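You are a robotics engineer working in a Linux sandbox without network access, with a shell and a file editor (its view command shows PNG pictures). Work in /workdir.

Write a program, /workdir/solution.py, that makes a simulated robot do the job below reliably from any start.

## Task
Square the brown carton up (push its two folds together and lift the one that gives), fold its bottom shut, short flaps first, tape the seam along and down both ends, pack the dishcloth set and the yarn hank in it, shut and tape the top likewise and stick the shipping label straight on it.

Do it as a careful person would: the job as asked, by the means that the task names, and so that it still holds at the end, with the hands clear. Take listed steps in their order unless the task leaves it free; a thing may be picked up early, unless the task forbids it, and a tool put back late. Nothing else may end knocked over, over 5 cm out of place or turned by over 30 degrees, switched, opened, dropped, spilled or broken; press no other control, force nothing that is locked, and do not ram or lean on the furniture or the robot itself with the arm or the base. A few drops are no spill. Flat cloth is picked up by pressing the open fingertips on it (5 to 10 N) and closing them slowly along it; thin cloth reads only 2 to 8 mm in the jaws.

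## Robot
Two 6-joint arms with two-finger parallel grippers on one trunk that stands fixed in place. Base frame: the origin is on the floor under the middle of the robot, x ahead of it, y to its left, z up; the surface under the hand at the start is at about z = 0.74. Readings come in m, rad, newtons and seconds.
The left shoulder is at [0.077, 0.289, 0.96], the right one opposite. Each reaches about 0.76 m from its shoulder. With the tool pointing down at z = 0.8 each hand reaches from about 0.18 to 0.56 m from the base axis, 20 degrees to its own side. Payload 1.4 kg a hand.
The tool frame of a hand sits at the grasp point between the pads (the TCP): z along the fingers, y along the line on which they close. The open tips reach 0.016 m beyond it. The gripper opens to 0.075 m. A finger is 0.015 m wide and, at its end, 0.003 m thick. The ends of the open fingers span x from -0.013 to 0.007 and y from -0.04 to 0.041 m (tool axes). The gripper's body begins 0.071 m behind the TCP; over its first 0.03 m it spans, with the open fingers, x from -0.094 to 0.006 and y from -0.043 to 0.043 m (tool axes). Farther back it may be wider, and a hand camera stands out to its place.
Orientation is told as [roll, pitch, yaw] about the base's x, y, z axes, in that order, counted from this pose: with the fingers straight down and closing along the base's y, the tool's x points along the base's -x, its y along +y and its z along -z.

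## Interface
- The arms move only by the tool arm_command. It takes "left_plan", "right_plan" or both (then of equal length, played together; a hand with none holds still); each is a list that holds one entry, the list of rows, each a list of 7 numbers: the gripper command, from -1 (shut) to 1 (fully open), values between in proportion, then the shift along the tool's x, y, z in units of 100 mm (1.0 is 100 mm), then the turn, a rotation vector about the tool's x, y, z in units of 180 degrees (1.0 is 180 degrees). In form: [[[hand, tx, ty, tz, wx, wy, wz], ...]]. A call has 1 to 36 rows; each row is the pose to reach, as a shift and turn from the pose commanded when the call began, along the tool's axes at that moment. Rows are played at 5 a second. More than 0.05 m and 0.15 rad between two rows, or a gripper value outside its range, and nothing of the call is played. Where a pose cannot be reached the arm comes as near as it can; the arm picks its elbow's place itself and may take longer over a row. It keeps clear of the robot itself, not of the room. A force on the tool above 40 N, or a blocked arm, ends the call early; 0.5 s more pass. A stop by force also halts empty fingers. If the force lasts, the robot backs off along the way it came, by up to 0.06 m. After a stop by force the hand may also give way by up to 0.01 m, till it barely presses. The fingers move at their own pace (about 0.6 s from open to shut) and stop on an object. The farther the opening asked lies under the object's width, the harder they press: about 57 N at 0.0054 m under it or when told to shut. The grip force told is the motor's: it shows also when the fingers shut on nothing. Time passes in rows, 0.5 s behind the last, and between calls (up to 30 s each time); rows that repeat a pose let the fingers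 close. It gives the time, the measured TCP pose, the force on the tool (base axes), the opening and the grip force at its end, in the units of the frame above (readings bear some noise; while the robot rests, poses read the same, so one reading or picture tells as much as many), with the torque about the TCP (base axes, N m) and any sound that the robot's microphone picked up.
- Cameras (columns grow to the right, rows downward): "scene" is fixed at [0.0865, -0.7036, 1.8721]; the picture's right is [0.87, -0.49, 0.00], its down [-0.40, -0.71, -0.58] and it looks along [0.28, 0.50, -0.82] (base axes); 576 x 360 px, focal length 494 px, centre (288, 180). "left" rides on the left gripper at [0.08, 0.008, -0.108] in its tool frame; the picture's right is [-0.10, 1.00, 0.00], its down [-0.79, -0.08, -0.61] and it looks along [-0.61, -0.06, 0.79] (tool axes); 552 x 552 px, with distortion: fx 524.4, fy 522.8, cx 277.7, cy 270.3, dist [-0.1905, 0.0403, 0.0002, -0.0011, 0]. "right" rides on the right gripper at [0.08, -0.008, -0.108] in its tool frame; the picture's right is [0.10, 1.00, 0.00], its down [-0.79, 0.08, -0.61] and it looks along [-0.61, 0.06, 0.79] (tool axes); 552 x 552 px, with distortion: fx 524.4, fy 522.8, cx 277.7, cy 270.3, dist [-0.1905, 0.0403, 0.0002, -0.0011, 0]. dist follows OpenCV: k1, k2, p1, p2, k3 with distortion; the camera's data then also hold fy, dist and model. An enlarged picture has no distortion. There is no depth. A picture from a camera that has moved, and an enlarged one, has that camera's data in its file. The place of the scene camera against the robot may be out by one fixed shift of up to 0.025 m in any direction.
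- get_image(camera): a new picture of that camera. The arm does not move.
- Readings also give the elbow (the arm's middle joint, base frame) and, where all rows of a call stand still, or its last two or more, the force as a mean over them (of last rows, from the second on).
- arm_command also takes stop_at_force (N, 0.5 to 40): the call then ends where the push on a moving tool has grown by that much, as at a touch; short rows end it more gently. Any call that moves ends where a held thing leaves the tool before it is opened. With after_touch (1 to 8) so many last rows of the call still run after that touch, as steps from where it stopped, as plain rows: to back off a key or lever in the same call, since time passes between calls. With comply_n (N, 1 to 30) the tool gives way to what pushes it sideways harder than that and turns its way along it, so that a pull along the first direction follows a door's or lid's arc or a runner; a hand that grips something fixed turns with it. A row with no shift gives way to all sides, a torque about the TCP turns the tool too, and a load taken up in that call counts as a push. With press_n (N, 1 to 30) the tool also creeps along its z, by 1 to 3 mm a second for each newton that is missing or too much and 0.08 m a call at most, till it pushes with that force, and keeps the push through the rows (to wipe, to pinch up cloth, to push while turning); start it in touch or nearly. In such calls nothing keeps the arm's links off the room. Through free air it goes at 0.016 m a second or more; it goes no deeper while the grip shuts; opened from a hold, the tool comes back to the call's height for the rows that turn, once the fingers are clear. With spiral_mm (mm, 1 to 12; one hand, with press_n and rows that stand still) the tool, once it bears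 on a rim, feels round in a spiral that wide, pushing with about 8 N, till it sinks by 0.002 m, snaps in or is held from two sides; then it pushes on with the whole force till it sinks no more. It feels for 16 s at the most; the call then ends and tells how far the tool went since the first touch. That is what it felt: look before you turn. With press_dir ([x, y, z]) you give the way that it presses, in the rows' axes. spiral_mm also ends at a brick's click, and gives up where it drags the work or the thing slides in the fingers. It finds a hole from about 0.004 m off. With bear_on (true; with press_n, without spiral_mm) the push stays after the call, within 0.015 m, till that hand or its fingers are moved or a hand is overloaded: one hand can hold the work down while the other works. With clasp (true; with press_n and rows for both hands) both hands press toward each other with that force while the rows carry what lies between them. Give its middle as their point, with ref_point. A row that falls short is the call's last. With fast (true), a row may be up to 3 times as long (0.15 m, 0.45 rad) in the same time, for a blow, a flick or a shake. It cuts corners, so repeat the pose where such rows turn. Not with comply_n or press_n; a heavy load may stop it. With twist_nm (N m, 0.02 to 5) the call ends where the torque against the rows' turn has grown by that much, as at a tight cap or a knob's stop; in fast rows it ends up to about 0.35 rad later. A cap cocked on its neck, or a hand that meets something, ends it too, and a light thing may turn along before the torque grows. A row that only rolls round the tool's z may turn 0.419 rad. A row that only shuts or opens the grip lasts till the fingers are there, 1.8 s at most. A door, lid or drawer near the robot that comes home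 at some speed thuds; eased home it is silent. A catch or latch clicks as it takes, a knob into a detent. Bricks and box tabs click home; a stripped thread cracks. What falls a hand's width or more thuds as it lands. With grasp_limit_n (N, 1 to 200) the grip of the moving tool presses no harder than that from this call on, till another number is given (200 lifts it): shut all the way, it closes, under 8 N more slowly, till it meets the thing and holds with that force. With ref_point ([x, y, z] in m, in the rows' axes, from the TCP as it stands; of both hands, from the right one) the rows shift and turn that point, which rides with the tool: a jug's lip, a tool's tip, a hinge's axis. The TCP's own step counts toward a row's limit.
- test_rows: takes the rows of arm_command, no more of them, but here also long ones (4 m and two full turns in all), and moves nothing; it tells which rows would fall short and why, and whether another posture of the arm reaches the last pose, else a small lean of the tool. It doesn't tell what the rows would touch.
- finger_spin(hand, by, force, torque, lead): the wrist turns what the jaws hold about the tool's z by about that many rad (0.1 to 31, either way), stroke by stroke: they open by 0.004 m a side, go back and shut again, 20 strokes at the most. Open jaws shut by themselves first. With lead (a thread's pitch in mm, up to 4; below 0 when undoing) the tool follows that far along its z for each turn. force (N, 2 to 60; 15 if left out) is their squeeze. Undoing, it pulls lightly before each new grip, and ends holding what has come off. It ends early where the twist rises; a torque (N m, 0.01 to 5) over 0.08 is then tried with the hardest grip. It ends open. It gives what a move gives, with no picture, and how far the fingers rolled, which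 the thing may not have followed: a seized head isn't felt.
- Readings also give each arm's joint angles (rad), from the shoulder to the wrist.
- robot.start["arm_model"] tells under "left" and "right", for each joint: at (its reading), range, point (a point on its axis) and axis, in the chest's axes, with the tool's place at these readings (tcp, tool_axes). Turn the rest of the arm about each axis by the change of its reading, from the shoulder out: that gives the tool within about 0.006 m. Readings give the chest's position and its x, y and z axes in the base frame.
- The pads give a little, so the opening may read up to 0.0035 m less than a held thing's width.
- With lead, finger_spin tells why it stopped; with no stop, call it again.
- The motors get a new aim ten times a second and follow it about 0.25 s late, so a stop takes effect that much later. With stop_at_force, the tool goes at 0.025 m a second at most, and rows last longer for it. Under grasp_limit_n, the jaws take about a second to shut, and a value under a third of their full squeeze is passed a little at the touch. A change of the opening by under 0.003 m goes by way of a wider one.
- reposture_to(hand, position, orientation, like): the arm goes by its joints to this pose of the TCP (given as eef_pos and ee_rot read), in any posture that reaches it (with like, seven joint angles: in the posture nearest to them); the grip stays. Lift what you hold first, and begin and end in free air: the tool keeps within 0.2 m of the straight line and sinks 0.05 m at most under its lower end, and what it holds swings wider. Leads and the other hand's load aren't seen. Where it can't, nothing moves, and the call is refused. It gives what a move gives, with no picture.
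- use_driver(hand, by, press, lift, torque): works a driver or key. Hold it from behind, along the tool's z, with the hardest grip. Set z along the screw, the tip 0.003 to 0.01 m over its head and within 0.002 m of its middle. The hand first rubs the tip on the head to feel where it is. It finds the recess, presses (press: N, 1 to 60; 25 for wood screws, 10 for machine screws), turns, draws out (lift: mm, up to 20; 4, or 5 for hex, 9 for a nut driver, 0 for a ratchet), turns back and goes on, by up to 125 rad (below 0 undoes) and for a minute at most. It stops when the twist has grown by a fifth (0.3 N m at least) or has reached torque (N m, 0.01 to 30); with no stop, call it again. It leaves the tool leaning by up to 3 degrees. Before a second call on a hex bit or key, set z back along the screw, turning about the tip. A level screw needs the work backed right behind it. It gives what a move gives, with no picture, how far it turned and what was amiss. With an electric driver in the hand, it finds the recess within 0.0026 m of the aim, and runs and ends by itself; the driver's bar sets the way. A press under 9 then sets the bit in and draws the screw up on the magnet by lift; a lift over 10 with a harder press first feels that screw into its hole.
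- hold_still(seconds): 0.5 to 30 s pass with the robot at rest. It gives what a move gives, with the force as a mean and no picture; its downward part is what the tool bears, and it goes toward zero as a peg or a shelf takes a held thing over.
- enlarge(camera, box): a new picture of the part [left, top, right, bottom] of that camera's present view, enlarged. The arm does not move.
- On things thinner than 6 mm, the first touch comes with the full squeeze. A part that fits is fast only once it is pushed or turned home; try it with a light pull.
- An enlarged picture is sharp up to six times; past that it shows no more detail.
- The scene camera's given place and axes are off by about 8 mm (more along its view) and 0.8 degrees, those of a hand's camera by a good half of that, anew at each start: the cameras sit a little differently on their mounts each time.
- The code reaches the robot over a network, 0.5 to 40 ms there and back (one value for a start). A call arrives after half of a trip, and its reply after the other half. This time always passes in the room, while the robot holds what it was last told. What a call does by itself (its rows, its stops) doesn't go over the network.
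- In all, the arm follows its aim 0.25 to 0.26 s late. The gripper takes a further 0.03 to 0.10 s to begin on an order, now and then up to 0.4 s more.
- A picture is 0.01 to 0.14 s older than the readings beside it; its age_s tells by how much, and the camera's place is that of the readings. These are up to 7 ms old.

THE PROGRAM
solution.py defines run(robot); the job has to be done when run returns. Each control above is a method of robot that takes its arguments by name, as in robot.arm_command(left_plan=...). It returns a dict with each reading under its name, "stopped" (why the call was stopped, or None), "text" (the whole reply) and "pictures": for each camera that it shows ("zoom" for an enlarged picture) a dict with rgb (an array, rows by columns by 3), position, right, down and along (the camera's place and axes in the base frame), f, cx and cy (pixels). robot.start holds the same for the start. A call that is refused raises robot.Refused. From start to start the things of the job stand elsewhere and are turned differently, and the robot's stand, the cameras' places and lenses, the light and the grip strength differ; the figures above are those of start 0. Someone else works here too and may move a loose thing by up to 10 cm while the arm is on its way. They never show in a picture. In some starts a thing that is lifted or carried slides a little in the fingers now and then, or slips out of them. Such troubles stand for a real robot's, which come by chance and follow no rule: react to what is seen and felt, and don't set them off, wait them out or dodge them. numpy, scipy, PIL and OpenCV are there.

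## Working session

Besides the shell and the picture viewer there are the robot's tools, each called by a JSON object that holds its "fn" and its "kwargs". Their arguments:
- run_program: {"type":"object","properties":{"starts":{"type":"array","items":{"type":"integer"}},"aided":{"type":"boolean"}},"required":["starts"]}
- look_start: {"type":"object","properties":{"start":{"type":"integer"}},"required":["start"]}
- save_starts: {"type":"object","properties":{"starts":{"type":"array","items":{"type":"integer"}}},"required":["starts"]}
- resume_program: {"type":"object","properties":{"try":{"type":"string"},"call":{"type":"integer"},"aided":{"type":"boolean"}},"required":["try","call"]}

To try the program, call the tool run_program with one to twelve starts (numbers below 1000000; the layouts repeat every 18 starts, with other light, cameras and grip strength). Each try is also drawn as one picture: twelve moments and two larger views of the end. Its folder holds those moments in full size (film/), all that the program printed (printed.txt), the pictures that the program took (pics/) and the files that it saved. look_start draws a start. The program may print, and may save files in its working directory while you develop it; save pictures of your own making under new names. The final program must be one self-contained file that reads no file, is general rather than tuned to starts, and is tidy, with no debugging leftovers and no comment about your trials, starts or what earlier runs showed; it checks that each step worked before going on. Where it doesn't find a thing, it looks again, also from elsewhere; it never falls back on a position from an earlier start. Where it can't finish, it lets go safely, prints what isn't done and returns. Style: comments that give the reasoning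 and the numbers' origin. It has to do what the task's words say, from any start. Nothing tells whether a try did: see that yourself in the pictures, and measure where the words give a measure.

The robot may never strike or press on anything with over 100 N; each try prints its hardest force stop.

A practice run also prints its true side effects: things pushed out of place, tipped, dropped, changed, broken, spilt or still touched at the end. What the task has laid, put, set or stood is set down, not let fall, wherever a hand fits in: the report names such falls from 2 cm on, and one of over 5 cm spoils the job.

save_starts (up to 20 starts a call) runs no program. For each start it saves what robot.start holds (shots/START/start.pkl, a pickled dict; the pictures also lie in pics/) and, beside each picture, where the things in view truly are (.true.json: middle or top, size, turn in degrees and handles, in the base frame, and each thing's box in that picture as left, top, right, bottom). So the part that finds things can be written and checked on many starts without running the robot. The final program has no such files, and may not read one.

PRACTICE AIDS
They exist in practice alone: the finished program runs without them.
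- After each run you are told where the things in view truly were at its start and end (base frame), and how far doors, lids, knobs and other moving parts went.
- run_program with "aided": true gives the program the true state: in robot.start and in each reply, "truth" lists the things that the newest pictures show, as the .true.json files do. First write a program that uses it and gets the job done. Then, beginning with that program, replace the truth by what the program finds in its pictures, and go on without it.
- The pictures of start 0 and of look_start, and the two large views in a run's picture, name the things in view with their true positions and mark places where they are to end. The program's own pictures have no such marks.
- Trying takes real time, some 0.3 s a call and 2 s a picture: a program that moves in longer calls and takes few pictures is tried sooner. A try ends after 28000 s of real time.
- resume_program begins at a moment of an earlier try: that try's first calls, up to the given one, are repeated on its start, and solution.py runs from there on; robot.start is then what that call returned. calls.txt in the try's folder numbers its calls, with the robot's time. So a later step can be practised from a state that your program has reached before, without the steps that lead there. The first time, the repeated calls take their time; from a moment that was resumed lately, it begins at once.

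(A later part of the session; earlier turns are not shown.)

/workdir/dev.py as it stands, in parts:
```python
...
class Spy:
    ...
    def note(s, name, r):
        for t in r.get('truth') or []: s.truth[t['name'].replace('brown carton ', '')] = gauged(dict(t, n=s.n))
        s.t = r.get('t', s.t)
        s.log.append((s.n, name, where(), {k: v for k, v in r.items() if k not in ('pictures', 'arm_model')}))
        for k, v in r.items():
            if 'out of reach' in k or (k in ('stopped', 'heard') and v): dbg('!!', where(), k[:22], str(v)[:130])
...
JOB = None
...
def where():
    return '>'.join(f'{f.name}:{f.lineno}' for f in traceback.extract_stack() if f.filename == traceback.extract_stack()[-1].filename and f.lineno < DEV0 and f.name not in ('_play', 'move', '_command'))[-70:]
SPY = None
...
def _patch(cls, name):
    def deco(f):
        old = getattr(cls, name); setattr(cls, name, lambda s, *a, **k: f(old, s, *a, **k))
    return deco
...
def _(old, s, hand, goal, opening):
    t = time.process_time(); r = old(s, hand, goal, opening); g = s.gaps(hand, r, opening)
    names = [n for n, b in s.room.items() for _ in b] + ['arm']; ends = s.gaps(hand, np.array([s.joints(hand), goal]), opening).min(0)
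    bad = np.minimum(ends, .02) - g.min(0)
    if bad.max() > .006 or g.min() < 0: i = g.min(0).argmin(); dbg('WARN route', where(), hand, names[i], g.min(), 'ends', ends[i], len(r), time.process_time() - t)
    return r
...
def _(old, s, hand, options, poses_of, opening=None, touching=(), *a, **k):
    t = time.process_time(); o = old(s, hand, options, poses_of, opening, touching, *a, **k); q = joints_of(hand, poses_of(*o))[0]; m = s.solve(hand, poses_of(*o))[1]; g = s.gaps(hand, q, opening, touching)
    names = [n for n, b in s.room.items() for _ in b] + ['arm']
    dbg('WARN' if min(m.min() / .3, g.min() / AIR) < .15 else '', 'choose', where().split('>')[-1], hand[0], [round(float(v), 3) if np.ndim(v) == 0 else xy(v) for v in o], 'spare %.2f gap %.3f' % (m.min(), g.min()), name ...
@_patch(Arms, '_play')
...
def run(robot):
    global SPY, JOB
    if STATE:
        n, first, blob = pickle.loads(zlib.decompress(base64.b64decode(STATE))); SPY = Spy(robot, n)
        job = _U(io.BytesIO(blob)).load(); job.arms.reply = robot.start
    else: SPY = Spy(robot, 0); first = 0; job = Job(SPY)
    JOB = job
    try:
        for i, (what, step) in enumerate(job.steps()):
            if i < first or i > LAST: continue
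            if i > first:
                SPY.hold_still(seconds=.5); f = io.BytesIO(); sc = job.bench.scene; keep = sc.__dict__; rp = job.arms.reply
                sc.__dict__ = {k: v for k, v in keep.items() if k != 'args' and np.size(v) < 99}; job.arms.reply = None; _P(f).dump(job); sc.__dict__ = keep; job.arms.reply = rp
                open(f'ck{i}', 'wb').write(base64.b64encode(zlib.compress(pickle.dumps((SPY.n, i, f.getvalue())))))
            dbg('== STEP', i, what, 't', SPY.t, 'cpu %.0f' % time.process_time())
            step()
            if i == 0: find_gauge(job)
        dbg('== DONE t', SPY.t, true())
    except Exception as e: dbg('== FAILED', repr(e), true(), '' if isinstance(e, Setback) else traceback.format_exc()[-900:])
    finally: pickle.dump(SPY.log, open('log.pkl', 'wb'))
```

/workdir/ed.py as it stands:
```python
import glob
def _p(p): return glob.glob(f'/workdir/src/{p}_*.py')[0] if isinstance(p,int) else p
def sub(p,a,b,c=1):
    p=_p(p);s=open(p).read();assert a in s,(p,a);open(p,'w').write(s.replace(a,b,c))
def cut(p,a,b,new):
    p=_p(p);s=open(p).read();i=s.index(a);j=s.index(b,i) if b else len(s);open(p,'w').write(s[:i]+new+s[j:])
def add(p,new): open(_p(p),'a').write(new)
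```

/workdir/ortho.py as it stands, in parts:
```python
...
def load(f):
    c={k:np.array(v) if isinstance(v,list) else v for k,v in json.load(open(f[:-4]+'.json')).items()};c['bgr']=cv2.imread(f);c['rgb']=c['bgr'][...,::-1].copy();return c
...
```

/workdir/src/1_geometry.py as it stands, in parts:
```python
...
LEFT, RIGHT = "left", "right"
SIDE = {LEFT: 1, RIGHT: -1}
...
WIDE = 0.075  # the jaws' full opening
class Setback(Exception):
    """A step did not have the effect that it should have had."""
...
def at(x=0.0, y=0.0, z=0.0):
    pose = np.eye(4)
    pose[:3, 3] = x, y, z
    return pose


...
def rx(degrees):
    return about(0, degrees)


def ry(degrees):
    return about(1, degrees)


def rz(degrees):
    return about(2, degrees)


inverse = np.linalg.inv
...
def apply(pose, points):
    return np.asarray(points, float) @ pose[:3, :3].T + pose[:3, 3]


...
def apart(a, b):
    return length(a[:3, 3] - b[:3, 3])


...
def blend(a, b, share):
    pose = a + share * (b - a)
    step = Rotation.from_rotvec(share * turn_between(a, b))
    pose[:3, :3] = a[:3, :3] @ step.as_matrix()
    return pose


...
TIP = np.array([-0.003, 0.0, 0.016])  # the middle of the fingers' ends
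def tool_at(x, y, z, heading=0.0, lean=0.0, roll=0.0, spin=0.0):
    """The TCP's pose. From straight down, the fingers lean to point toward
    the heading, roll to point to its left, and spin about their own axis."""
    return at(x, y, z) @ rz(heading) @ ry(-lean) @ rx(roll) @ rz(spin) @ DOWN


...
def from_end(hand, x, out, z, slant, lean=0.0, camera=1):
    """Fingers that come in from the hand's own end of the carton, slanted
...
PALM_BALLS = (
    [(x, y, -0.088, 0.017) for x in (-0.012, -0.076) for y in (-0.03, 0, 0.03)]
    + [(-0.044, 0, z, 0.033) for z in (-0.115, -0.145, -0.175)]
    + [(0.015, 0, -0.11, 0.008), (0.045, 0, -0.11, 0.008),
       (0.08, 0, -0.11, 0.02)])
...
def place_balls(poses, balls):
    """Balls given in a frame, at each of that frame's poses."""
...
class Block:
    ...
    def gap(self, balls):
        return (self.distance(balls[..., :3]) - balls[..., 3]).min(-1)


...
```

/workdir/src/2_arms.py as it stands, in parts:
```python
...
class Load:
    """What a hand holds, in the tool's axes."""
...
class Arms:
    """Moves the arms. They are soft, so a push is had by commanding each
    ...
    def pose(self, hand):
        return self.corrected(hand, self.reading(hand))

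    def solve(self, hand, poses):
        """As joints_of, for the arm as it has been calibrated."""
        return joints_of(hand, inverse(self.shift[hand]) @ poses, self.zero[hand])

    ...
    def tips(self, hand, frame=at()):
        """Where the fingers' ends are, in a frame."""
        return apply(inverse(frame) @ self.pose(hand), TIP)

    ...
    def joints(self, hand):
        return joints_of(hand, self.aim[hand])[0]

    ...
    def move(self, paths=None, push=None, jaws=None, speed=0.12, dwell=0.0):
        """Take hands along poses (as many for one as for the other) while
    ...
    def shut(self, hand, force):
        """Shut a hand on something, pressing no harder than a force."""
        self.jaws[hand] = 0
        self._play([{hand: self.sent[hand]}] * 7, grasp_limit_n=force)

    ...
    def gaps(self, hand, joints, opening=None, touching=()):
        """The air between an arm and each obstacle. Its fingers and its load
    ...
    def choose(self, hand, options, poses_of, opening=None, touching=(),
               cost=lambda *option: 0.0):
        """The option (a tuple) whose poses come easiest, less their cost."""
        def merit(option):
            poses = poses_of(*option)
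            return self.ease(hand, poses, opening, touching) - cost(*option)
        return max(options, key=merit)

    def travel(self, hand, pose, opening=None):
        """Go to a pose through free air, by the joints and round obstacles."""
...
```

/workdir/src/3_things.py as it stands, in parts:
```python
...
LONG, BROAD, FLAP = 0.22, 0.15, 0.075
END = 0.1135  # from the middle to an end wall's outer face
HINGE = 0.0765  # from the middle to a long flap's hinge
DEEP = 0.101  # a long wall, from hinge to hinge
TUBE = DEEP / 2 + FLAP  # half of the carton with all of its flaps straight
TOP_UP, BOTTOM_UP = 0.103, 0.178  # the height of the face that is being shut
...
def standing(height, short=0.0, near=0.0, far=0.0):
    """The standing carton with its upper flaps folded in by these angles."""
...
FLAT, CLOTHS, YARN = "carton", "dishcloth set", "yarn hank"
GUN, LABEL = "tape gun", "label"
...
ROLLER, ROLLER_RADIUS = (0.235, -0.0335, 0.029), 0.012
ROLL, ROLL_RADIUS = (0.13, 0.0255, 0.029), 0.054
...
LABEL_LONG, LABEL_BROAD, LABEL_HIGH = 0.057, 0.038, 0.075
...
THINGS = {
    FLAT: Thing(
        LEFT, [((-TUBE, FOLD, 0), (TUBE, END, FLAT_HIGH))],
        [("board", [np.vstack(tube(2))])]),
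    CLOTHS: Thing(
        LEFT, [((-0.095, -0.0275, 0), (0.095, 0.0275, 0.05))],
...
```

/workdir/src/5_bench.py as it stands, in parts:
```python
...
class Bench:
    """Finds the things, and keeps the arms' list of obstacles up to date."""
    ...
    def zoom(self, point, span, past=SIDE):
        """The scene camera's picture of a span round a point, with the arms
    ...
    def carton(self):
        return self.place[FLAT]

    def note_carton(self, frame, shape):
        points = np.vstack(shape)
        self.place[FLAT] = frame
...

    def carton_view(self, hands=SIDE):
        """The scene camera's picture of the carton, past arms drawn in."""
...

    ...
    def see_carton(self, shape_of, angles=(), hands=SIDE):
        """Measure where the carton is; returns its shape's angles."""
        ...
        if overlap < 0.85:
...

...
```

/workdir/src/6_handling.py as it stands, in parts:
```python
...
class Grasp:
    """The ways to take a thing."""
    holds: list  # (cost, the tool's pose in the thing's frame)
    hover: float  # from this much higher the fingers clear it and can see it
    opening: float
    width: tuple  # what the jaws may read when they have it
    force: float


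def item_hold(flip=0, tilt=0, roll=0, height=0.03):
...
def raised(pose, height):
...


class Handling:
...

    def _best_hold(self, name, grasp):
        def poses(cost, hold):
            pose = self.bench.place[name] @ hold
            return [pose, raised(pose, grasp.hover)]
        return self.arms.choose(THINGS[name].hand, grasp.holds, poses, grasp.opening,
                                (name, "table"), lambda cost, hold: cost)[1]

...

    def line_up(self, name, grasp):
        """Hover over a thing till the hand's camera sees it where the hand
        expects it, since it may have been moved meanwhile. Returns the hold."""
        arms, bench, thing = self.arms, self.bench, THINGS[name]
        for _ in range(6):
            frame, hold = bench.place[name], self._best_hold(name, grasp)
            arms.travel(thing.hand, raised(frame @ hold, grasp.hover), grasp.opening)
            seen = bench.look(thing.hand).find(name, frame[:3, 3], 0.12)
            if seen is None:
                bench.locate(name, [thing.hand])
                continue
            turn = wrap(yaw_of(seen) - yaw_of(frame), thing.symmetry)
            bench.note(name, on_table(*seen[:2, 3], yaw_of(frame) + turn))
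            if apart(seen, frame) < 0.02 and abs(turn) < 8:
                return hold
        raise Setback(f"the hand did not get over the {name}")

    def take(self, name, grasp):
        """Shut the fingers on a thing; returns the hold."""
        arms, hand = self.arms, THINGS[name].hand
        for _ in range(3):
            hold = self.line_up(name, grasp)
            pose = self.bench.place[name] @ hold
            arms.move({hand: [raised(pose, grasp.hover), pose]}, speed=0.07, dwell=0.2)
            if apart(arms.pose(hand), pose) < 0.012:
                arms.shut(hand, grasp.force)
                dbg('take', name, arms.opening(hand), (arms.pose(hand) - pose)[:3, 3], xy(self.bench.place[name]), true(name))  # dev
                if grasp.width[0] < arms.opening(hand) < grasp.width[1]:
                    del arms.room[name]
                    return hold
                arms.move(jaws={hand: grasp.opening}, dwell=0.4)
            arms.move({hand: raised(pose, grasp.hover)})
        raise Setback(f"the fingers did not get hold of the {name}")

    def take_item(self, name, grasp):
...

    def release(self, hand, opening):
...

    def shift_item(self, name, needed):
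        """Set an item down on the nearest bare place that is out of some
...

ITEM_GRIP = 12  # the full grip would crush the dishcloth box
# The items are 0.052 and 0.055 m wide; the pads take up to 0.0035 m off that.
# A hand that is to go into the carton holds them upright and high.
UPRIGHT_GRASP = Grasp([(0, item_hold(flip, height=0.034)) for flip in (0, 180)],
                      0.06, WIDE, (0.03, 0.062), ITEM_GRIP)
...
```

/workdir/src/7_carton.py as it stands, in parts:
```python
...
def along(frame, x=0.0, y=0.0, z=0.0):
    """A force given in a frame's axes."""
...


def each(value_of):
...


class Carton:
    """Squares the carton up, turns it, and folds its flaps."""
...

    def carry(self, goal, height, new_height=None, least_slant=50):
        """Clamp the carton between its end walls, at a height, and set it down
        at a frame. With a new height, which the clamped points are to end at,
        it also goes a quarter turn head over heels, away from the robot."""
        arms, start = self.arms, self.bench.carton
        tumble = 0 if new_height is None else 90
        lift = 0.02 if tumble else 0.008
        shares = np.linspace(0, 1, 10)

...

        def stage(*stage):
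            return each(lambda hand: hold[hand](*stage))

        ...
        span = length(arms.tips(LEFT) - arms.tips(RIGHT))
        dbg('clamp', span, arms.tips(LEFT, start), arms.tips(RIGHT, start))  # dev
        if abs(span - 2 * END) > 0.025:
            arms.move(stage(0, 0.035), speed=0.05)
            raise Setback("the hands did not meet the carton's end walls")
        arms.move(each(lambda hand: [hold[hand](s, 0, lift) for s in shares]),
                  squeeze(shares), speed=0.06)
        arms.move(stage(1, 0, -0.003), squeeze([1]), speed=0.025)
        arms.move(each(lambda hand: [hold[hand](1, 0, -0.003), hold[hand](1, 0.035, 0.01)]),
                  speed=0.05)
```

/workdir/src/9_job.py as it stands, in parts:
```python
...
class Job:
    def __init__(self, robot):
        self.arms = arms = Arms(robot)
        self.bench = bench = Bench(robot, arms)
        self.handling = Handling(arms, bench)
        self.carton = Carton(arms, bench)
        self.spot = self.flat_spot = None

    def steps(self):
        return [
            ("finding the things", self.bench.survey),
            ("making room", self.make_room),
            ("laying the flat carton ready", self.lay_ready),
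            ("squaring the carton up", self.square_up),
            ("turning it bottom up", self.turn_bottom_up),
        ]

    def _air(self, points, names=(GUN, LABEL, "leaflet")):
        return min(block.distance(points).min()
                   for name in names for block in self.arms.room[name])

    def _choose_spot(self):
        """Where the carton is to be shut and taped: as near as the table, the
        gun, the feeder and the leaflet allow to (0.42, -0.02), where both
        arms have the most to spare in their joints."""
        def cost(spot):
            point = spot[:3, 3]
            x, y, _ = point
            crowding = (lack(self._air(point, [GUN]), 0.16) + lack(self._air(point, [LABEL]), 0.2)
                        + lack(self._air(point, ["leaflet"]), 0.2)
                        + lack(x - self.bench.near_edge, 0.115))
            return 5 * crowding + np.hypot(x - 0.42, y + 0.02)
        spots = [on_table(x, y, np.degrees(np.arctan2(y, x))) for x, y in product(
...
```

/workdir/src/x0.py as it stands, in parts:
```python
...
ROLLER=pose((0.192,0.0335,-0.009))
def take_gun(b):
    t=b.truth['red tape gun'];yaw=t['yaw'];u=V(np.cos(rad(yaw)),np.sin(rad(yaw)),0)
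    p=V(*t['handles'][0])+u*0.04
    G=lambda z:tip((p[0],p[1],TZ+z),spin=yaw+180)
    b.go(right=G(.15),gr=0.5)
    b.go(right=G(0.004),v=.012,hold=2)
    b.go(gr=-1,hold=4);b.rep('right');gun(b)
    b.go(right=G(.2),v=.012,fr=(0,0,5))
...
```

```bash
cd /workdir && python3 - <<'E'
from ed import *
cut(7,"    def carry(","        def stage(*stage):",'''    def carry(self, goal, height, new_height=None):
        """Clamp the carton between its end walls, at a height, and set it down
        at a frame. With a new height, which the clamped points are to end at,
        it also goes a quarter turn head over heels, away from the robot."""
        arms, start = self.arms, self.bench.carton
        tumble = 0 if new_height is None else 90
        lift = 0.02 if tumble else 0.01
        shares = np.linspace(0, 1, 10)

        def clamp(hand, slant, lean, camera, share, back=0.0, rise=0.0):
            angle = np.radians(share * tumble)
            # This keeps the edge that it rolls over at the table's level.
            z = height * np.cos(angle) + (new_height or 0) * np.sin(angle)
            middle = blend(start, goal, share) @ at(z=z + rise) @ ry(share * tumble)
            return middle @ from_end(hand, 0, END + back, 0, slant, lean, camera)

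        def samples(hand, *option):
            return [clamp(hand, *option, *stage) for stage in (
                (0, 0.025), (0, 0, lift), (0.5, 0, lift), (1, 0, lift), (1, 0.025))]

        hold, (block,) = {}, arms.room.pop(FLAT)
        for hand in SIDE:
            options = [option for option in product(
                range(15, 66, 5), np.arange(-30, 61, 6) + tumble / 2, (1, -1))
                if block.gap(place_balls(clamp(hand, *option, 0), PALM_BALLS)) > 0.015]
            hold[hand] = partial(clamp, hand, *arms.choose(
                hand, options, partial(samples, hand), 0.06, ("arm",),
                lambda slant, lean, _: abs(slant - 50) / 200 + abs(lean - tumble / 2) / 400))
        arms.room[FLAT] = [block]
        for hand in SIDE:
            arms.travel(hand, hold[hand](0, 0.025, 0.005), 0.06)

''')
sub(7,"hold[hand](1, 0.035, 0.01)","hold[hand](1, 0.025, 0.005)")
add(7,'''
    # ---- its flaps

    def fold_short_flaps(self, height, farthest):
        """Push both short flaps in at once, so that the pushes cancel, and as
        far past shut as there is room, so that they spring back less."""
        arms, frame = self.arms, self.bench.carton

        def on_flap(hand, angle, rise=0.0):
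            _, inward, up = apply(rx(-angle), (0, 0, 0.055))
            return frame @ from_end(hand, 0, END - inward, height - 0.0025 + up + rise,
                                    45, camera=-1)

        def arc(angles, rises=(0.0,) * 8):
            return each(lambda hand: list(map(partial(on_flap, hand), angles, rises)))

        for hand in SIDE:
            arms.travel(hand, on_flap(hand, -30), 0.06)
        arms.move(arc(np.linspace(-10, farthest, 8)), speed=0.04, dwell=3)
        dbg('short', true())  # dev
        arms.move(arc((100, 70, 40, 0), (0, 0, 0, 0.04)), speed=0.08)

    def fold_long_flaps(self, height):
        """A long flap's crease is too stiff for the light carton to stand still
        under a push. So the right hand pinches the far flap and turns it about
        its hinge, and then holds the carton by it against the left hand's push
        on the near flap."""
        arms, top = self.arms, self.bench.carton @ at(z=height)
        near_hinge, opening = top @ at(-HINGE - 0.002, 0, 0.002), 0.055

        def across(rise):
            """The back of the left fingers lies level, on both short flaps."""
            return top @ at(-0.02, 0.06, rise) @ rz(-15) @ from_end(LEFT, 0, -0.12, 0, 42, 5)

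        def pinch(angle, back=0.0):
            return (top @ at(HINGE - 0.001) @ ry(-angle)
                    @ from_end(RIGHT, 0.001, 0.08 + back, 0.048, 57))

        def behind(angle, rise=0.0):
            """One left finger is outside the near flap, the other one over it."""
            x, _, z = apply(ry(angle), (0, 0, 0.058 - 0.01 * angle / 90))
            lean = np.interp(angle, (0, 65), (15, 0))
            return (near_hinge @ from_end(LEFT, x, 0, z + rise, 18, lean)
                    @ at(y=-opening / 2))

        arms.travel(RIGHT, pinch(4, 0.06), 0.05)
        arms.travel(LEFT, across(0.1), 0)
        # A short flap that stands up by more than 7 degrees jams the long ones.
        arms.move({LEFT: [across(0.06), across(-0.008)], RIGHT: [pinch(4, 0.05), pinch(4)]},
                  speed=0.05, dwell=0.2)
        arms.shut(RIGHT, FULL_GRIP)
        dbg('pinch', arms.opening(RIGHT), arms.tips(LEFT, top), true())  # dev
        if not 0.001 < arms.opening(RIGHT) < 0.01:
            raise Setback("the fingers missed the far flap")
        arms.move({RIGHT: [pinch(20), pinch(45)]}, {RIGHT: (0, 0, -3)}, speed=0.04)
        arms.move({LEFT: [across(0.04), across(0.095)], RIGHT: [pinch(58), pinch(72)]},
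                  {RIGHT: (0, 0, -4)}, speed=0.06)
        arms.move({LEFT: behind(-12, 0.04)}, jaws={LEFT: opening})
        arms.move({LEFT: behind(-12)}, speed=0.06)
        # The crease gives suddenly, so the push grows only while the flap stalls.
        angle, force = 0, 5
        for _ in range(14):
            push = along(top @ ry(angle), force)
            arms.move({LEFT: behind(angle + 12), RIGHT: pinch(72)},
                      {LEFT: push, RIGHT: (*-push[:2], -3)}, speed=0.04)
            x, _, z = apply(inverse(near_hinge) @ arms.pose(LEFT), TIP + (0, opening / 2, 0))
            gain = np.degrees(np.arctan2(x, z)) - angle
            dbg('near', round(angle + gain), force, np.hypot(x, z), true())  # dev
            angle, force = angle + gain, min(force + 2 * (gain < 6) - 1.5 * (gain > 16), 16)
            if angle > 68:
                break
        else:
            raise Setback("the near flap did not fold")
        arms.move(push={RIGHT: 0.0}, jaws={RIGHT: 0.012}, dwell=0.4)
        arms.move({RIGHT: pinch(72, 0.06)}, speed=0.06)
        arms.move({LEFT: behind(90)}, {LEFT: (0, 0, -12)}, speed=0.04, dwell=6)
        self.bench.zoom(top[:3, 3], .4); dbg('shut', arms.tips(LEFT, top), true())  # dev
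        arms.move({LEFT: behind(90, 0.025)}, jaws={LEFT: WIDE}, speed=0.04)
        arms.move({LEFT: behind(90, 0.075)})
''')
sub(6,"    force: float\n","    force: float\n    back: float = 0.0  # the fingers come down this far before it, along its x\n")
cut(6,"    def _best_hold(","    def line_up(",'''    def _approach(self, name, grasp, hold):
        """The poses from the hover to the hold."""
        frame = self.bench.place[name]
        return [frame @ at(x, 0, z) @ hold
                for x, z in ((-grasp.back, grasp.hover), (-grasp.back, 0), (0, 0))]

    def _best_hold(self, name, grasp):
        return self.arms.choose(
            THINGS[name].hand, grasp.holds, lambda _, hold: self._approach(name, grasp, hold),
            grasp.opening, (name, "table"), lambda cost, _: cost)[1]

    def within_reach(self, name, grasp):
        poses = self._approach(name, grasp, self._best_hold(name, grasp))
        return self.arms.solve(THINGS[name].hand, poses)[1].min() > 0.04

''')
sub(6,"arms.travel(thing.hand, raised(frame @ hold, grasp.hover), grasp.opening)","arms.travel(thing.hand, self._approach(name, grasp, hold)[0], grasp.opening)")
cut(6,"            pose = self.bench.place[name] @ hold\n            arms.move({hand: [raised","                arms.shut(hand, grasp.force)",'''            way = self._approach(name, grasp, hold)
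            arms.move({hand: way}, speed=0.07, dwell=0.2)
            if apart(arms.pose(hand), way[-1]) < 0.012:
''')
sub(6,"(arms.pose(hand) - pose)[:3, 3]","(arms.pose(hand) - way[-1])[:3, 3]")
sub(6,"            arms.move({hand: raised(pose, grasp.hover)})\n        raise","            arms.move({hand: way[::-1]})\n        raise")
sub(6,"\n\nITEM_GRIP = 12",'''
    def pack(self, name, side):
        """Lay an item along the near (-1) or the far (1) wall of the carton.
        The hand is too broad to stand upright there, so it leans to the middle."""
        arms, bench = self.arms, self.bench
        hold = self.take_item(name, UPRIGHT_GRASP)

        def inside(share, z):
            return bench.carton @ tool_at(0.034 * side * share, 0, hold[2, 3] + z,
                                          lean=14 * side * share, spin=-90)

        arms.travel(LEFT, inside(0, TOP_UP + FLAP + 0.02))
        way = [inside(0, 0.16), inside(0.2, 0.12), inside(1, 0.065), inside(1, 0.012)]
        arms.move({LEFT: way}, speed=0.06)
        arms.move(push={LEFT: (0, 0, -2)}, dwell=0.2)
        dbg('pack', arms.tips(LEFT, bench.carton), arms.opening(LEFT), true(name), true())  # dev
        self.release(LEFT, min(arms.opening(LEFT) + 0.012, WIDE))
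        arms.move({LEFT: way[::-1] + [inside(0, TOP_UP + FLAP + 0.01)]}, speed=0.08)


FULL_GRIP = 200
ITEM_GRIP = 12''')
open('src/8_tape.py','w').write('''

# --------------------------------------------------------------- tape and label

def gun_hold(tilt, skew=0):
    """Next to the roll, where the gun's weight has the least lever. A wrist
    that cannot turn far enough takes it askew; the jaws then set it straight."""
    return tool_at(0.036, 0, 0.021, spin=180 + skew) @ ry(tilt)


GUN_TILT = 13  # keeps the wrist above the robot's beam at the last wall
GUN_HOLD = gun_hold(GUN_TILT)
GUN_GRASP = Grasp([(abs(skew) / 30, gun_hold(GUN_TILT, skew)) for skew in (0, -7, -14, -21)],
                  0.07, 0.055, (0.017, 0.027), FULL_GRIP)
GUN_LOAD = Load(
    place_balls(inverse(GUN_HOLD), [
        (-0.048, 0, 0.029, 0.017), (-0.015, 0, 0.029, 0.017), (*ROLL, ROLL_RADIUS),
        (0.2, -0.02, 0.029, 0.03), (*ROLLER[:2], 0.012, 0.014), (*ROLLER[:2], 0.046, 0.014)]),
    4.5, *apply(inverse(GUN_HOLD), [(0.096, 0.015, 0.025), ROLLER]))
TAPING_YAW = 57  # with the seam along the robot's y, the arms would cross
DOWN_THE_END = 0.062  # the leaflet shows the tape half way down the end walls
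ON_WALL = END + ROLLER_RADIUS


class Taping:
    """Runs the gun from the right end wall over the seam to the left one,
    while the left hand holds first the flaps and then the carton."""

    def __init__(self, arms, bench, handling):
        self.arms, self.bench, self.handling = arms, bench, handling
        self.rest = None  # the hand's pose with the gun in its place

    def take_gun(self):
        arms = self.arms
        self.handling.take(GUN, GUN_GRASP)
        self.rest, arms.load[RIGHT] = arms.aim[RIGHT], GUN_LOAD
        arms.move({RIGHT: raised(self.rest, GUN_GRASP.hover)}, speed=0.06)

    def put_gun_back(self):
        arms = self.arms
        arms.travel(RIGHT, raised(self.rest, GUN_GRASP.hover))
        arms.move({RIGHT: self.rest}, {RIGHT: (0, 0, -2)}, speed=0.05)
        self.handling.release(RIGHT, GUN_GRASP.opening)
        arms.move({RIGHT: raised(self.rest, GUN_GRASP.hover)})
        self.bench.note(GUN, self.rest @ inverse(GUN_HOLD))

    @staticmethod
    def rolling(top, y, z, tilt=0):
        """The hand's pose with the roller at a place and the gun hanging above
        it, its handle tilted ahead."""
        return top @ at(0, y, z) @ rx(-tilt) @ rz(180) @ ry(90) @ inverse(at(*ROLLER)) @ GUN_HOLD

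    @staticmethod
    def on_seam(top, rise=0.0):
        return top @ from_end(LEFT, 0, 0.07, rise, 38, camera=-1)

    @staticmethod
    def beside_seam(top, rise=0.0):
        return top @ from_end(LEFT, 0.056, 0.02, rise, 20, -25, camera=-1)

    def hold_shut(self, top):
        """Press both long flaps down. The fingers close as the points under
        them near each other, and end just outside the tape's width."""
        arms = self.arms
        arms.travel(LEFT, self.on_seam(top, 0.08), WIDE)
        for rise, force, opening in ((0.035, 2, WIDE), (0.015, 12, 0.064), (0, 16, 0.054)):
            arms.move({LEFT: self.on_seam(top, rise)}, {LEFT: (0, 0, -force)},
                      {LEFT: opening}, speed=0.04)
            dbg('hold', arms.tips(LEFT, top), true())  # dev
        if abs(arms.tips(LEFT, top)[2]) > 0.01:
            raise Setback("the flaps did not lie flat")

    def lay(self, top):
        arms, radius = self.arms, ROLLER_RADIUS

        def roll(*stops, dwell=0.0):
            """Each stop is y, z, the tilt, and the push along y and z."""
            arms.move({RIGHT: [self.rolling(top, *stop[:3]) for stop in stops]},
                      {RIGHT: [along(top, 0, *stop[3:]) for stop in stops]},
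                      speed=0.035, dwell=dwell)
            dbg('roll', stops[-1], apply(inverse(top) @ arms.pose(RIGHT), GUN_LOAD.contact), top[:3, :3].T @ arms.reply['right_force'])  # dev

        arms.travel(RIGHT, self.rolling(top, -ON_WALL - 0.03, -DOWN_THE_END))
        roll((-ON_WALL, -DOWN_THE_END, 0, 0, 0), (-ON_WALL, -DOWN_THE_END, 0, 5, 0), dwell=0.6)
        # The push is stored in the soft arm, so it has to be gone before an edge.
        roll((-ON_WALL, -0.012, 0, 5, 0), (-ON_WALL, -0.004, 0, 0, 0),
             (-ON_WALL, radius + 0.006, 0, 0, 0), (-END + 0.012, radius + 0.006, 0, 0, 0))
        roll((-END + 0.012, radius, 0, 0, -8), (-0.04, radius, 0, 1, -8))
        arms.move(push={LEFT: 0.0})
        arms.move({LEFT: [self.on_seam(top, 0.03), self.beside_seam(top, 0.03)]}, jaws={LEFT: 0})
        arms.move({LEFT: self.beside_seam(top)}, {LEFT: (0, 0, -14)}, speed=0.05)
        roll((0.04, radius, 15, 1, -8), (END - 0.012, radius, 50, 1, -8))
        roll((END - 0.006, radius, 50, 0, 0), (ON_WALL + 0.005, radius, 50, 0, 0),
             (ON_WALL + 0.005, -0.01, 50, 0, 0))
        roll((ON_WALL, -0.01, 50, -5, 0), (ON_WALL, -DOWN_THE_END, 50, -5, -1))
        roll((ON_WALL, -DOWN_THE_END, 50, 0, 0))
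        for tilt in (40, 30, 20):
            roll((ON_WALL + 0.02, -DOWN_THE_END - 0.01, tilt, 0, 0))
        roll((ON_WALL + 0.06, 0.03, 20, 0, 0))
        arms.move(push={LEFT: 0.0})
        arms.move({LEFT: self.beside_seam(top, 0.06)})


def label_hold(lean):
    """One finger over and one under the edge that stands out of the feeder."""
    return tool_at(-LABEL_LONG + 0.001, 0, 0.002, lean=lean, spin=90)


LABEL_GRASP = Grasp([(0, at(z=LABEL_HIGH) @ label_hold(62))], 0.06, 0.03, (-1, 0.004),
                    FULL_GRIP, back=0.035)


class Labelling:
    def __init__(self, arms, bench, handling):
        self.arms, self.bench, self.handling = arms, bench, handling

    def stick(self, top):
        """As the leaflet shows it: lengthwise, on one half of the top."""
        arms, place = self.arms, top @ at(-0.026) @ rz(90)

        def pressing(x, rise=0.0):
            return top @ from_end(LEFT, -0.026, x, rise, 25, camera=-1)

        self.handling.take(LABEL, LABEL_GRASP)
        self.bench.note(LABEL, self.bench.place[LABEL])  # the feeder stays
        arms.move({RIGHT: self.bench.place[LABEL] @ at(-0.02, 0, LABEL_HIGH + 0.07) @ label_hold(62)},
                  speed=0.05)
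        arms.load[RIGHT] = Load(place_balls(inverse(label_hold(62)),
                                            [(0.02, 0, -0.02, 0.05)]))
        arms.travel(RIGHT, raised(place @ label_hold(58), 0.09))
        arms.travel(LEFT, pressing(0.06, 0.09), 0.04)
        arms.move({RIGHT: raised(place @ label_hold(58), 0.018)}, speed=0.03)
        arms.move({LEFT: [pressing(0.03, 0.03), pressing(0.03)]},
                  {LEFT: [(0, 0, 0), (0, 0, -6)]}, speed=0.05, dwell=0.6)
        self.handling.release(RIGHT, 0.015)
        arms.move({RIGHT: [place @ at(x, 0, z) @ label_hold(58)
                           for x, z in ((-0.045, 0.033), (-0.09, 0.05))]}, speed=0.04)
        for x in (0.0, -0.04, 0.04):
            arms.move({LEFT: [arms.aim[LEFT], raised(arms.aim[LEFT], 0.025), pressing(x, 0.025)]})
            arms.move({LEFT: pressing(x)}, {LEFT: (0, 0, -8)}, speed=0.05, dwell=0.6)
        arms.move({LEFT: [arms.aim[LEFT], raised(arms.aim[LEFT], 0.06)]})
''')
cut(9,"        self.carton = Carton(arms, bench)","    def _air(",'''        self.carton = Carton(arms, bench)
        self.taping = Taping(arms, bench, self.handling)
        self.labelling = Labelling(arms, bench, self.handling)
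        self.spot = self.flat_spot = None

    def steps(self):
        return [
            ("finding the things", self.bench.survey),
            ("making room", self.make_room),
            ("laying the flat carton ready", self.lay_ready),
            ("squaring the carton up", self.square_up),
            ("turning it bottom up", self.turn_bottom_up),
            ("folding the bottom shut", partial(self.fold_shut, BOTTOM_UP, 125)),
            ("turning it for the gun", partial(self.turn, BOTTOM_UP, TAPING_YAW)),
            ("taping the bottom", partial(self.tape, BOTTOM_UP)),
            ("turning it back", partial(self.turn, BOTTOM_UP, 0)),
            ("turning it top up", self.turn_top_up),
            ("packing the dishcloth set", partial(self.pack, CLOTHS, -1)),
            ("packing the yarn hank", partial(self.pack, YARN, 1)),
            ("folding the top shut", partial(self.fold_shut, TOP_UP, 112)),
            ("turning it for the gun", partial(self.turn, TOP_UP, TAPING_YAW)),
            ("taping the top", partial(self.tape, TOP_UP)),
            ("turning it back", partial(self.turn, TOP_UP, -15)),
            ("sticking the label on", self.label),
        ]

''')
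add(9,'''
    def fold_shut(self, height, farthest):
        self.carton.fold_short_flaps(height, farthest)
        self.bench.see_carton(partial(standing, height), (70,))
        self.carton.fold_long_flaps(height)
        self.flaps = 52
        self.bench.see_carton(partial(standing, height, 85, 52, 52))

    def turn(self, height, yaw):
        shape_of = partial(standing, height, 88, self.flaps, self.flaps)
        self.carton.carry(self.spot @ rz(yaw), height - 0.04)
        self.bench.note_carton(self.spot @ rz(yaw), shape_of())
        self.bench.see_carton(shape_of)

    def tape(self, height):
        top = self.bench.carton @ at(z=height)
        self.taping.hold_shut(top)
        self.flaps = 90
        self.bench.note_carton(self.bench.carton, standing(height, 90, 90, 90))
        self.taping.take_gun()
        self.taping.lay(top)
        self.taping.put_gun_back()
        self.bench.see_carton(partial(standing, height, 90, 90, 90))

    def turn_top_up(self):
        for height, new_height, shape_of in ((TUBE, HINGE, lying_shut),
                                             (HINGE, DEEP / 2 + 0.002, partial(standing, TOP_UP))):
            self.carton.carry(self.spot, height, new_height)
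            self.bench.note_carton(self.spot, shape_of())
            self.bench.see_carton(shape_of)

    def pack(self, name, side):
        if not self.handling.within_reach(name, UPRIGHT_GRASP):
            self.handling.shift_item(name, [])
        self.handling.pack(name, side)
        self.bench.see_carton(partial(standing, TOP_UP))

    def label(self):
        self.labelling.stick(self.bench.carton @ at(z=TOP_UP))
        self.bench.see_carton(partial(standing, TOP_UP, 90, 90, 90))
''')
sub('dev.py',"    JOB = job\n","    JOB = job\n    if not hasattr(job, 'taping'): job.taping = Taping(job.arms, job.bench, job.handling); job.labelling = Labelling(job.arms, job.bench, job.handling)\n")
E
cat > dry2.py <<'E'
"""dry2.py ck [last] : run the program from a checkpoint with ideal arms and no vision; prints choices and tight spots"""
import sys,os,glob
ck=os.path.abspath(sys.argv[1]);last=int(sys.argv[2]) if len(sys.argv)>2 else 99
src=''.join(open(f).read() for f in sorted(glob.glob('/workdir/src/[0-9]_*.py')))
for kv in os.environ.get('SUB','').split(';;'):
    if kv: a,b=kv.split('=>');assert a in src,a;src=src.replace(a,b)
src+=f"DEV0={src.count(chr(10))+1};LAST={last};WATCH=[];STATE={open(ck).read()!r}\n"+open('/workdir/dev.py').read()
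d=f'/tmp/dry/{os.getpid()}';os.makedirs(d,exist_ok=True);os.chdir(d)
G={};exec(compile(src,'sol','exec'),G)
exec(open('/workdir/dry_patch.py').read(),G)
print(open('out.txt').read())
E
cat > dry_patch.py <<'E'
class Fake:
    class Refused(Exception): pass
    start={'stopped':None,'text':'',**{h+k:[0,0,0] for h in SIDE for k in('_force','_moment')}}
    def __getattr__(s,n):
        def f(**k):
            rows=max([len(v[0]) for kk,v in k.items() if kk.endswith('_plan')]+[0]);return dict(s.start,t=SPY.t+rows/5+.5)
        return f
Arms.pose=lambda s,h:s.aim[h];Arms._anchor=lambda s,h:None
def _op(s,h):
    w=where()
    return .022 if 'take_gun' in w or s.load[h].weight>4 else .003 if h==RIGHT else .052
Arms.opening=_op
WORST={}
@_patch(Arms,'_command')
def _(old,s,hand,pose,push):
    r=old(s,hand,pose,push);names=[n for n,b in s.room.items() for _ in b]+['arm']
    w=where().split('>');w=[x for x in w if x.split(':')[0] not in('<dictcomp>','<listcomp>','<lambda>')]
    g=s.gaps(hand,s.joints(hand),None,(FLAT,'table',CLOTHS,YARN,GUN,LABEL) if any('take' in x for x in w) else (FLAT,'table'));m=s.solve(hand,pose)[1]
    if any('carry' in x for x in w[-1:]) and FLAT in names: g[names.index(FLAT)]=1
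    k=(SPY.step,'>'.join(w[-2:]),hand);e=WORST.setdefault(k,[9,None,9,None])
    if m<e[0]: e[:2]=m,s.joints(hand).round(2)
    if g.min()<e[2]: e[2:]=g.min(),names[g.argmin()]
    return r
_dbg=dbg
def dbg(*a):
    if a[0]=='== STEP': SPY.step=a[1]
    if a[0] in('WARN','','WARN route','spots','shift') or str(a[0]).startswith('=='): _dbg(*a)
true=lambda *a:'T wall 00'
snap=lambda *a,**k:None
class FV:
    def find(s,name,*a): return JOB.bench.place[name]
Bench.look=Bench.zoom=lambda s,*a,**k:FV()
def _see(s,shape_of,angles=(),hands=SIDE):
    s.carton_view(hands);s.note_carton(s.carton,shape_of(*angles));return angles
Bench.see_carton=_see
exec(open('/workdir/dry_extra.py').read()) if __import__('os').path.exists('/workdir/dry_extra.py') else 0
run(Fake())
for k,e in WORST.items():
    if e[0]<.05 or e[2]<.008: _dbg('TIGHT',*k,'spare %.2f'%e[0],e[1] if e[0]<.05 else '','gap %.3f'%e[2],e[3])
E
python3 build.py 4 runs/050_start0/ck3; time python3 dry2.py runs/050_start0/ck3 | cut -c1-170
```

```text
[129] == STEP 3 squaring the carton up t 0 cpu 1
[129]  choose _stop_left_fold:1449 l [15.0, 50.0] spare 0.69 gap 0.020 dishcloth set 0.0s
[130]  choose push_folds_together:1459 r [5.0] spare 0.42 gap 0.036 robot 0.0s
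[145]  choose _stop_left_fold:1449 l [15.0, 50.0] spare 0.69 gap 0.020 dishcloth set 0.0s
[146]  choose fold_over:1499 r [10.0] spare 0.77 gap 0.029 robot 0.0s
[157] == STEP 4 turning it bottom up t 71.0 cpu 2
[157]  choose carry:1549 l [50.0, 57.0, 1.0] spare 0.16 gap 0.018 dishcloth set 0.2s
[157]  choose carry:1549 r [50.0, 57.0, 1.0] spare 0.19 gap 0.021 table 0.2s
[167] == STEP 5 folding the bottom shut t 101.6 cpu 4
[198] == STEP 6 turning it for the gun t 195.7 cpu 8
[198]  choose carry:1549 l [40.0, 0.0, -1.0] spare 0.60 gap 0.030 robot 0.3s
[198]  choose carry:1549 r [30.0, 54.0, 1.0] spare 0.28 gap 0.029 robot 0.2s
[209] == STEP 7 taping the bottom t 230.0 cpu 11
[213]  choose _best_hold:1255 r [0.467, (0.036, 0.0, -14.0)] spare 0.21 gap 0.028 tape gun 0.0s
[242] == STEP 8 turning it back t 315.7 cpu 15
[242]  choose carry:1549 l [40.0, 0.0, -1.0] spare 0.60 gap 0.030 robot 0.6s
[242]  choose carry:1549 r [30.0, 54.0, 1.0] spare 0.28 gap 0.029 robot 0.3s
[252] == STEP 9 turning it top up t 347.1 cpu 17
[252]  choose carry:1549 l [50.0, 63.0, 1.0] spare 0.36 gap 0.032 robot 0.3s
[252]  choose carry:1549 r [45.0, 63.0, 1.0] spare 0.32 gap 0.034 robot 0.4s
[262]  choose carry:1549 l [50.0, 57.0, -1.0] spare 0.18 gap 0.028 robot 0.2s
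[262]  choose carry:1549 r [60.0, 57.0, -1.0] spare 0.16 gap 0.025 table 0.3s
[274] == STEP 10 packing the dishcloth set t 421.1 cpu 26
[274]  choose _best_hold:1255 l [0.0, (0.0, 0.0, 180.0)] spare 0.39 gap 0.051 robot 0.0s
[274]  choose _best_hold:1255 l [0.0, (0.0, 0.0, 180.0)] spare 0.39 gap 0.051 robot 0.0s
[278] WARN route pack:1941>pack:1351>travel:511 left carton -0.0147 ends -0.0147 41 4.3175
[286] == STEP 11 packing the yarn hank t 454.7 cpu 31
[286]  choose _best_hold:1255 l [0.0, (0.0, 0.0, 180.0)] spare 0.12 gap 0.025 robot 0.0s
[286]  choose _best_hold:1255 l [0.0, (0.0, 0.0, 180.0)] spare 0.12 gap 0.025 robot 0.0s
[291] WARN route pack:1941>pack:1351>travel:511 left carton -0.0147 ends -0.0147 41 4.8069
[299] == STEP 12 folding the top shut t 493.2 cpu 42
[328] == STEP 13 turning it for the gun t 573.3 cpu 45
[328]  choose carry:1549 l [40.0, -12.0, -1.0] spare 0.42 gap 0.030 robot 0.2s
[328]  choose carry:1549 r [30.0, 48.0, 1.0] spare 0.28 gap 0.027 robot 0.2s
[338] == STEP 14 taping the top t 608.7 cpu 49
[342]  choose _best_hold:1255 r [0.0, (0.036, 0.0, -0.0)] spare 0.21 gap 0.028 tape gun 0.0s
[370] == STEP 15 turning it back t 690.5 cpu 53
[370]  choose carry:1549 l [35.0, -6.0, -1.0] spare 0.46 gap 0.031 robot 0.5s
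[370] WARN choose carry:1549 r [35.0, 48.0, 1.0] spare 0.04 gap 0.011 robot 0.3s
[382] == STEP 16 sticking the label on t 728.9 cpu 60
[382]  choose _best_hold:1255 r [0.0, (-0.056, 0.0, -90.0)] spare 0.24 gap 0.034 tape gun 0.0s
[402] == DONE t 783.9 T wall 00
[402] TIGHT 5 fold_shut:1909>fold_short_flaps:1595 left spare 0.48  gap -0.011 carton
[402] TIGHT 5 fold_shut:1909>fold_short_flaps:1595 right spare 0.48  gap -0.011 carton
[402] TIGHT 5 fold_shut:1909>fold_short_flaps:1597 left spare 0.35  gap -0.006 carton
[402] TIGHT 5 fold_shut:1909>fold_short_flaps:1597 right spare 0.36  gap -0.006 carton
[402] TIGHT 5 stand_back:1037>travel:512 left spare -0.07 [0.56 0.53 1.07 1.36 1.32 2.1 ] gap 0.042 robot
[402] TIGHT 5 fold_shut:1911>fold_long_flaps:1625 left spare 0.10  gap -0.069 carton
[402] TIGHT 5 fold_shut:1911>fold_long_flaps:1632 left spare 0.10  gap -0.062 carton
[402] TIGHT 5 fold_shut:1911>fold_long_flaps:1634 left spare -0.18 [0.7  0.15 1.55 1.05 1.48 2.2 ] gap 0.041 carton
[402] TIGHT 5 fold_shut:1911>fold_long_flaps:1635 left spare -0.18 [0.7  0.15 1.59 1.01 1.48 2.2 ] gap 0.049 carton
[402] TIGHT 5 fold_shut:1911>fold_long_flaps:1640 left spare -0.17 [0.69 0.18 1.68 0.9  1.46 2.19] gap 0.002 carton
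[402] TIGHT 5 fold_shut:1911>fold_long_flaps:1652 left spare -0.07 [0.56 0.57 1.31 1.1  1.3  2.1 ] gap -0.014 carton
[402] TIGHT 5 fold_shut:1911>fold_long_flaps:1654 left spare -0.07 [0.56 0.57 1.33 1.08 1.3  2.1 ] gap -0.009 carton
[402] TIGHT 5 fold_shut:1911>fold_long_flaps:1655 left spare -0.07 [0.56 0.57 1.19 1.23 1.3  2.1 ] gap 0.028 carton
[402] TIGHT 7 lay:1747>roll:1733 right spare 0.81  gap 0.003 arm
[402] TIGHT 7 lay:1748>roll:1733 right spare 0.74  gap -0.002 robot
[402] TIGHT 7 lay:1750>roll:1733 right spare 0.75  gap -0.001 robot
[402] TIGHT 7 lay:1751>roll:1733 right spare 0.75  gap 0.001 robot
[402] TIGHT 7 lay:1753>roll:1733 right spare 0.78  gap 0.005 robot
[402] TIGHT 10 pack:1941>pack:1353 left spare -0.20 [ 0.79  1.16  0.24  1.74  1.57 -0.82] gap -0.071 carton
[402] TIGHT 10 pack:1941>pack:1354 left spare 0.11  gap -0.071 carton
[402] TIGHT 10 pack:1356>release:1306 left spare 0.11  gap -0.071 carton
[402] TIGHT 10 pack:1941>pack:1357 left spare -0.25 [ 0.79  1.11  0.24  1.79  1.57 -0.82] gap -0.071 carton
[402] TIGHT 10 stand_back:1037>travel:512 left spare -0.06 [ 0.79  1.04  0.27  1.75  1.57 -0.81] gap 0.017 robot
[402] TIGHT 11 pack:1941>pack:1353 left spare -0.20 [ 0.79  1.16  0.24  1.74  1.57 -0.82] gap -0.071 carton
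[402] TIGHT 11 pack:1941>pack:1354 left spare 0.46  gap -0.071 carton
[402] TIGHT 11 pack:1356>release:1306 left spare 0.46  gap -0.071 carton
[402] TIGHT 11 pack:1941>pack:1357 left spare -0.25 [ 0.79  1.11  0.24  1.79  1.57 -0.82] gap -0.071 carton
[402] TIGHT 11 stand_back:1037>travel:512 left spare -0.06 [ 0.78  1.05  0.28  1.76  1.57 -0.83] gap 0.017 robot
[402] TIGHT 12 fold_shut:1909>fold_short_flaps:1595 left spare 0.76  gap -0.006 carton
[402] TIGHT 12 fold_shut:1909>fold_short_flaps:1595 right spare 0.74  gap -0.006 carton
[402] TIGHT 12 fold_shut:1909>fold_short_flaps:1597 left spare 0.65  gap -0.004 carton
[402] TIGHT 12 fold_shut:1909>fold_short_flaps:1597 right spare 0.66  gap -0.004 carton
[402] TIGHT 12 stand_back:1037>travel:512 left spare -0.07 [0.56 0.51 1.36 1.09 1.33 2.1 ] gap 0.043 robot
[402] TIGHT 12 fold_shut:1911>fold_long_flaps:1625 left spare 0.10  gap -0.069 carton
[402] TIGHT 12 fold_shut:1911>fold_long_flaps:1632 left spare 0.10  gap -0.062 carton
[402] TIGHT 12 fold_shut:1911>fold_long_flaps:1634 left spare -0.18 [0.7  0.16 1.83 0.75 1.48 2.2 ] gap 0.041 carton
[402] TIGHT 12 fold_shut:1911>fold_long_flaps:1635 left spare -0.18 [0.7  0.17 1.86 0.71 1.48 2.2 ] gap 0.049 carton
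[402] TIGHT 12 fold_shut:1911>fold_long_flaps:1640 left spare -0.17 [0.69 0.23 1.92 0.61 1.46 2.19] gap 0.002 carton
[402] TIGHT 12 fold_shut:1911>fold_long_flaps:1652 left spare -0.07 [0.56 0.63 1.52 0.83 1.3  2.1 ] gap -0.014 carton
[402] TIGHT 12 fold_shut:1911>fold_long_flaps:1654 left spare -0.07 [0.56 0.64 1.53 0.82 1.3  2.1 ] gap -0.009 carton
[402] TIGHT 12 fold_shut:1911>fold_long_flaps:1655 left spare -0.07 [0.56 0.6  1.44 0.94 1.3  2.1 ] gap 0.028 carton
[402] TIGHT 14 lay:1747>roll:1733 right spare 0.70  gap 0.003 arm
[402] TIGHT 14 lay:1748>roll:1733 right spare 0.74  gap -0.002 robot
[402] TIGHT 14 lay:1750>roll:1733 right spare 0.53  gap -0.000 robot
[402] TIGHT 14 lay:1751>roll:1733 right spare 0.53  gap 0.001 robot
[402] TIGHT 14 lay:1753>roll:1733 right spare 0.58  gap 0.005 robot
[402] TIGHT 15 carry:1554>travel:512 right spare 0.05 [0.08 1.56 0.24 1.42 0.58 0.38] gap 0.025 robot
[402] TIGHT 15 turn:1917>carry:1570 right spare 0.05 [ 0.34  0.51  2.89 -1.25  1.48  1.99] gap 0.024 robot
[402] TIGHT 15 turn:1917>carry:1572 right spare 0.05 [ 0.34  0.55  2.89 -1.28  1.48  1.99] gap 0.017 robot
[402] TIGHT 15 turn:1917>carry:1573 right spare 0.05 [ 0.34  0.62  2.88 -1.34  1.48  1.99] gap 0.014 robot
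[402] TIGHT 16 label:1945>stick:1781 right spare 0.26  gap -0.001 label
[402] TIGHT 16 stick:1785>travel:512 right spare 0.01 [ 0.45 -0.07  2.52 -0.14  0.91 -2.06] gap 0.016 label
[402] TIGHT 16 stick:1786>travel:512 left spare 0.26  gap 0.003 arm
[402] TIGHT 16 label:1945>stick:1787 right spare -0.01 [ 0.45  0.22  2.63 -0.54  0.91 -2.08] gap 0.006 arm
[402] TIGHT 16 label:1945>stick:1788 left spare 0.37  gap -0.026 arm
[402] TIGHT 16 stick:1790>release:1306 right spare -0.01 [ 0.45  0.22  2.63 -0.54  0.91 -2.08] gap 0.036 carton
[402] TIGHT 16 label:1945>stick:1791 right spare -0.34 [ 0.13 -0.13  2.72 -0.05  0.7  -2.41] gap 0.043 carton
[402] TIGHT 16 stand_back:1037>travel:512 right spare -0.33 [ 0.08 -0.14  2.68  0.    0.73 -2.4 ] gap 0.045 robot

real	1m1.863s
user	1m0.169s
sys	0m1.845s
```

```bash
cd /workdir && python3 - <<'E'
from ed import *
sub(7,'''            return (near_hinge @ from_end(LEFT, x, 0, z + rise, 18, lean)
                    @ at(y=-opening / 2))''','''            return (near_hinge @ at(x, 0, z + rise) @ rz(-14)  # spares the wrist
                    @ from_end(LEFT, 0, 0, 0, 18, lean) @ at(y=-opening / 2))''')
sub('dry_patch.py',"    if any('carry' in x for x in w[-1:]) and FLAT in names","    if not any('travel' in x for x in w[-1:]) and FLAT in names")
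E
python3 build.py 6 runs/050_start0/ck3
```

```text
(no output)
```

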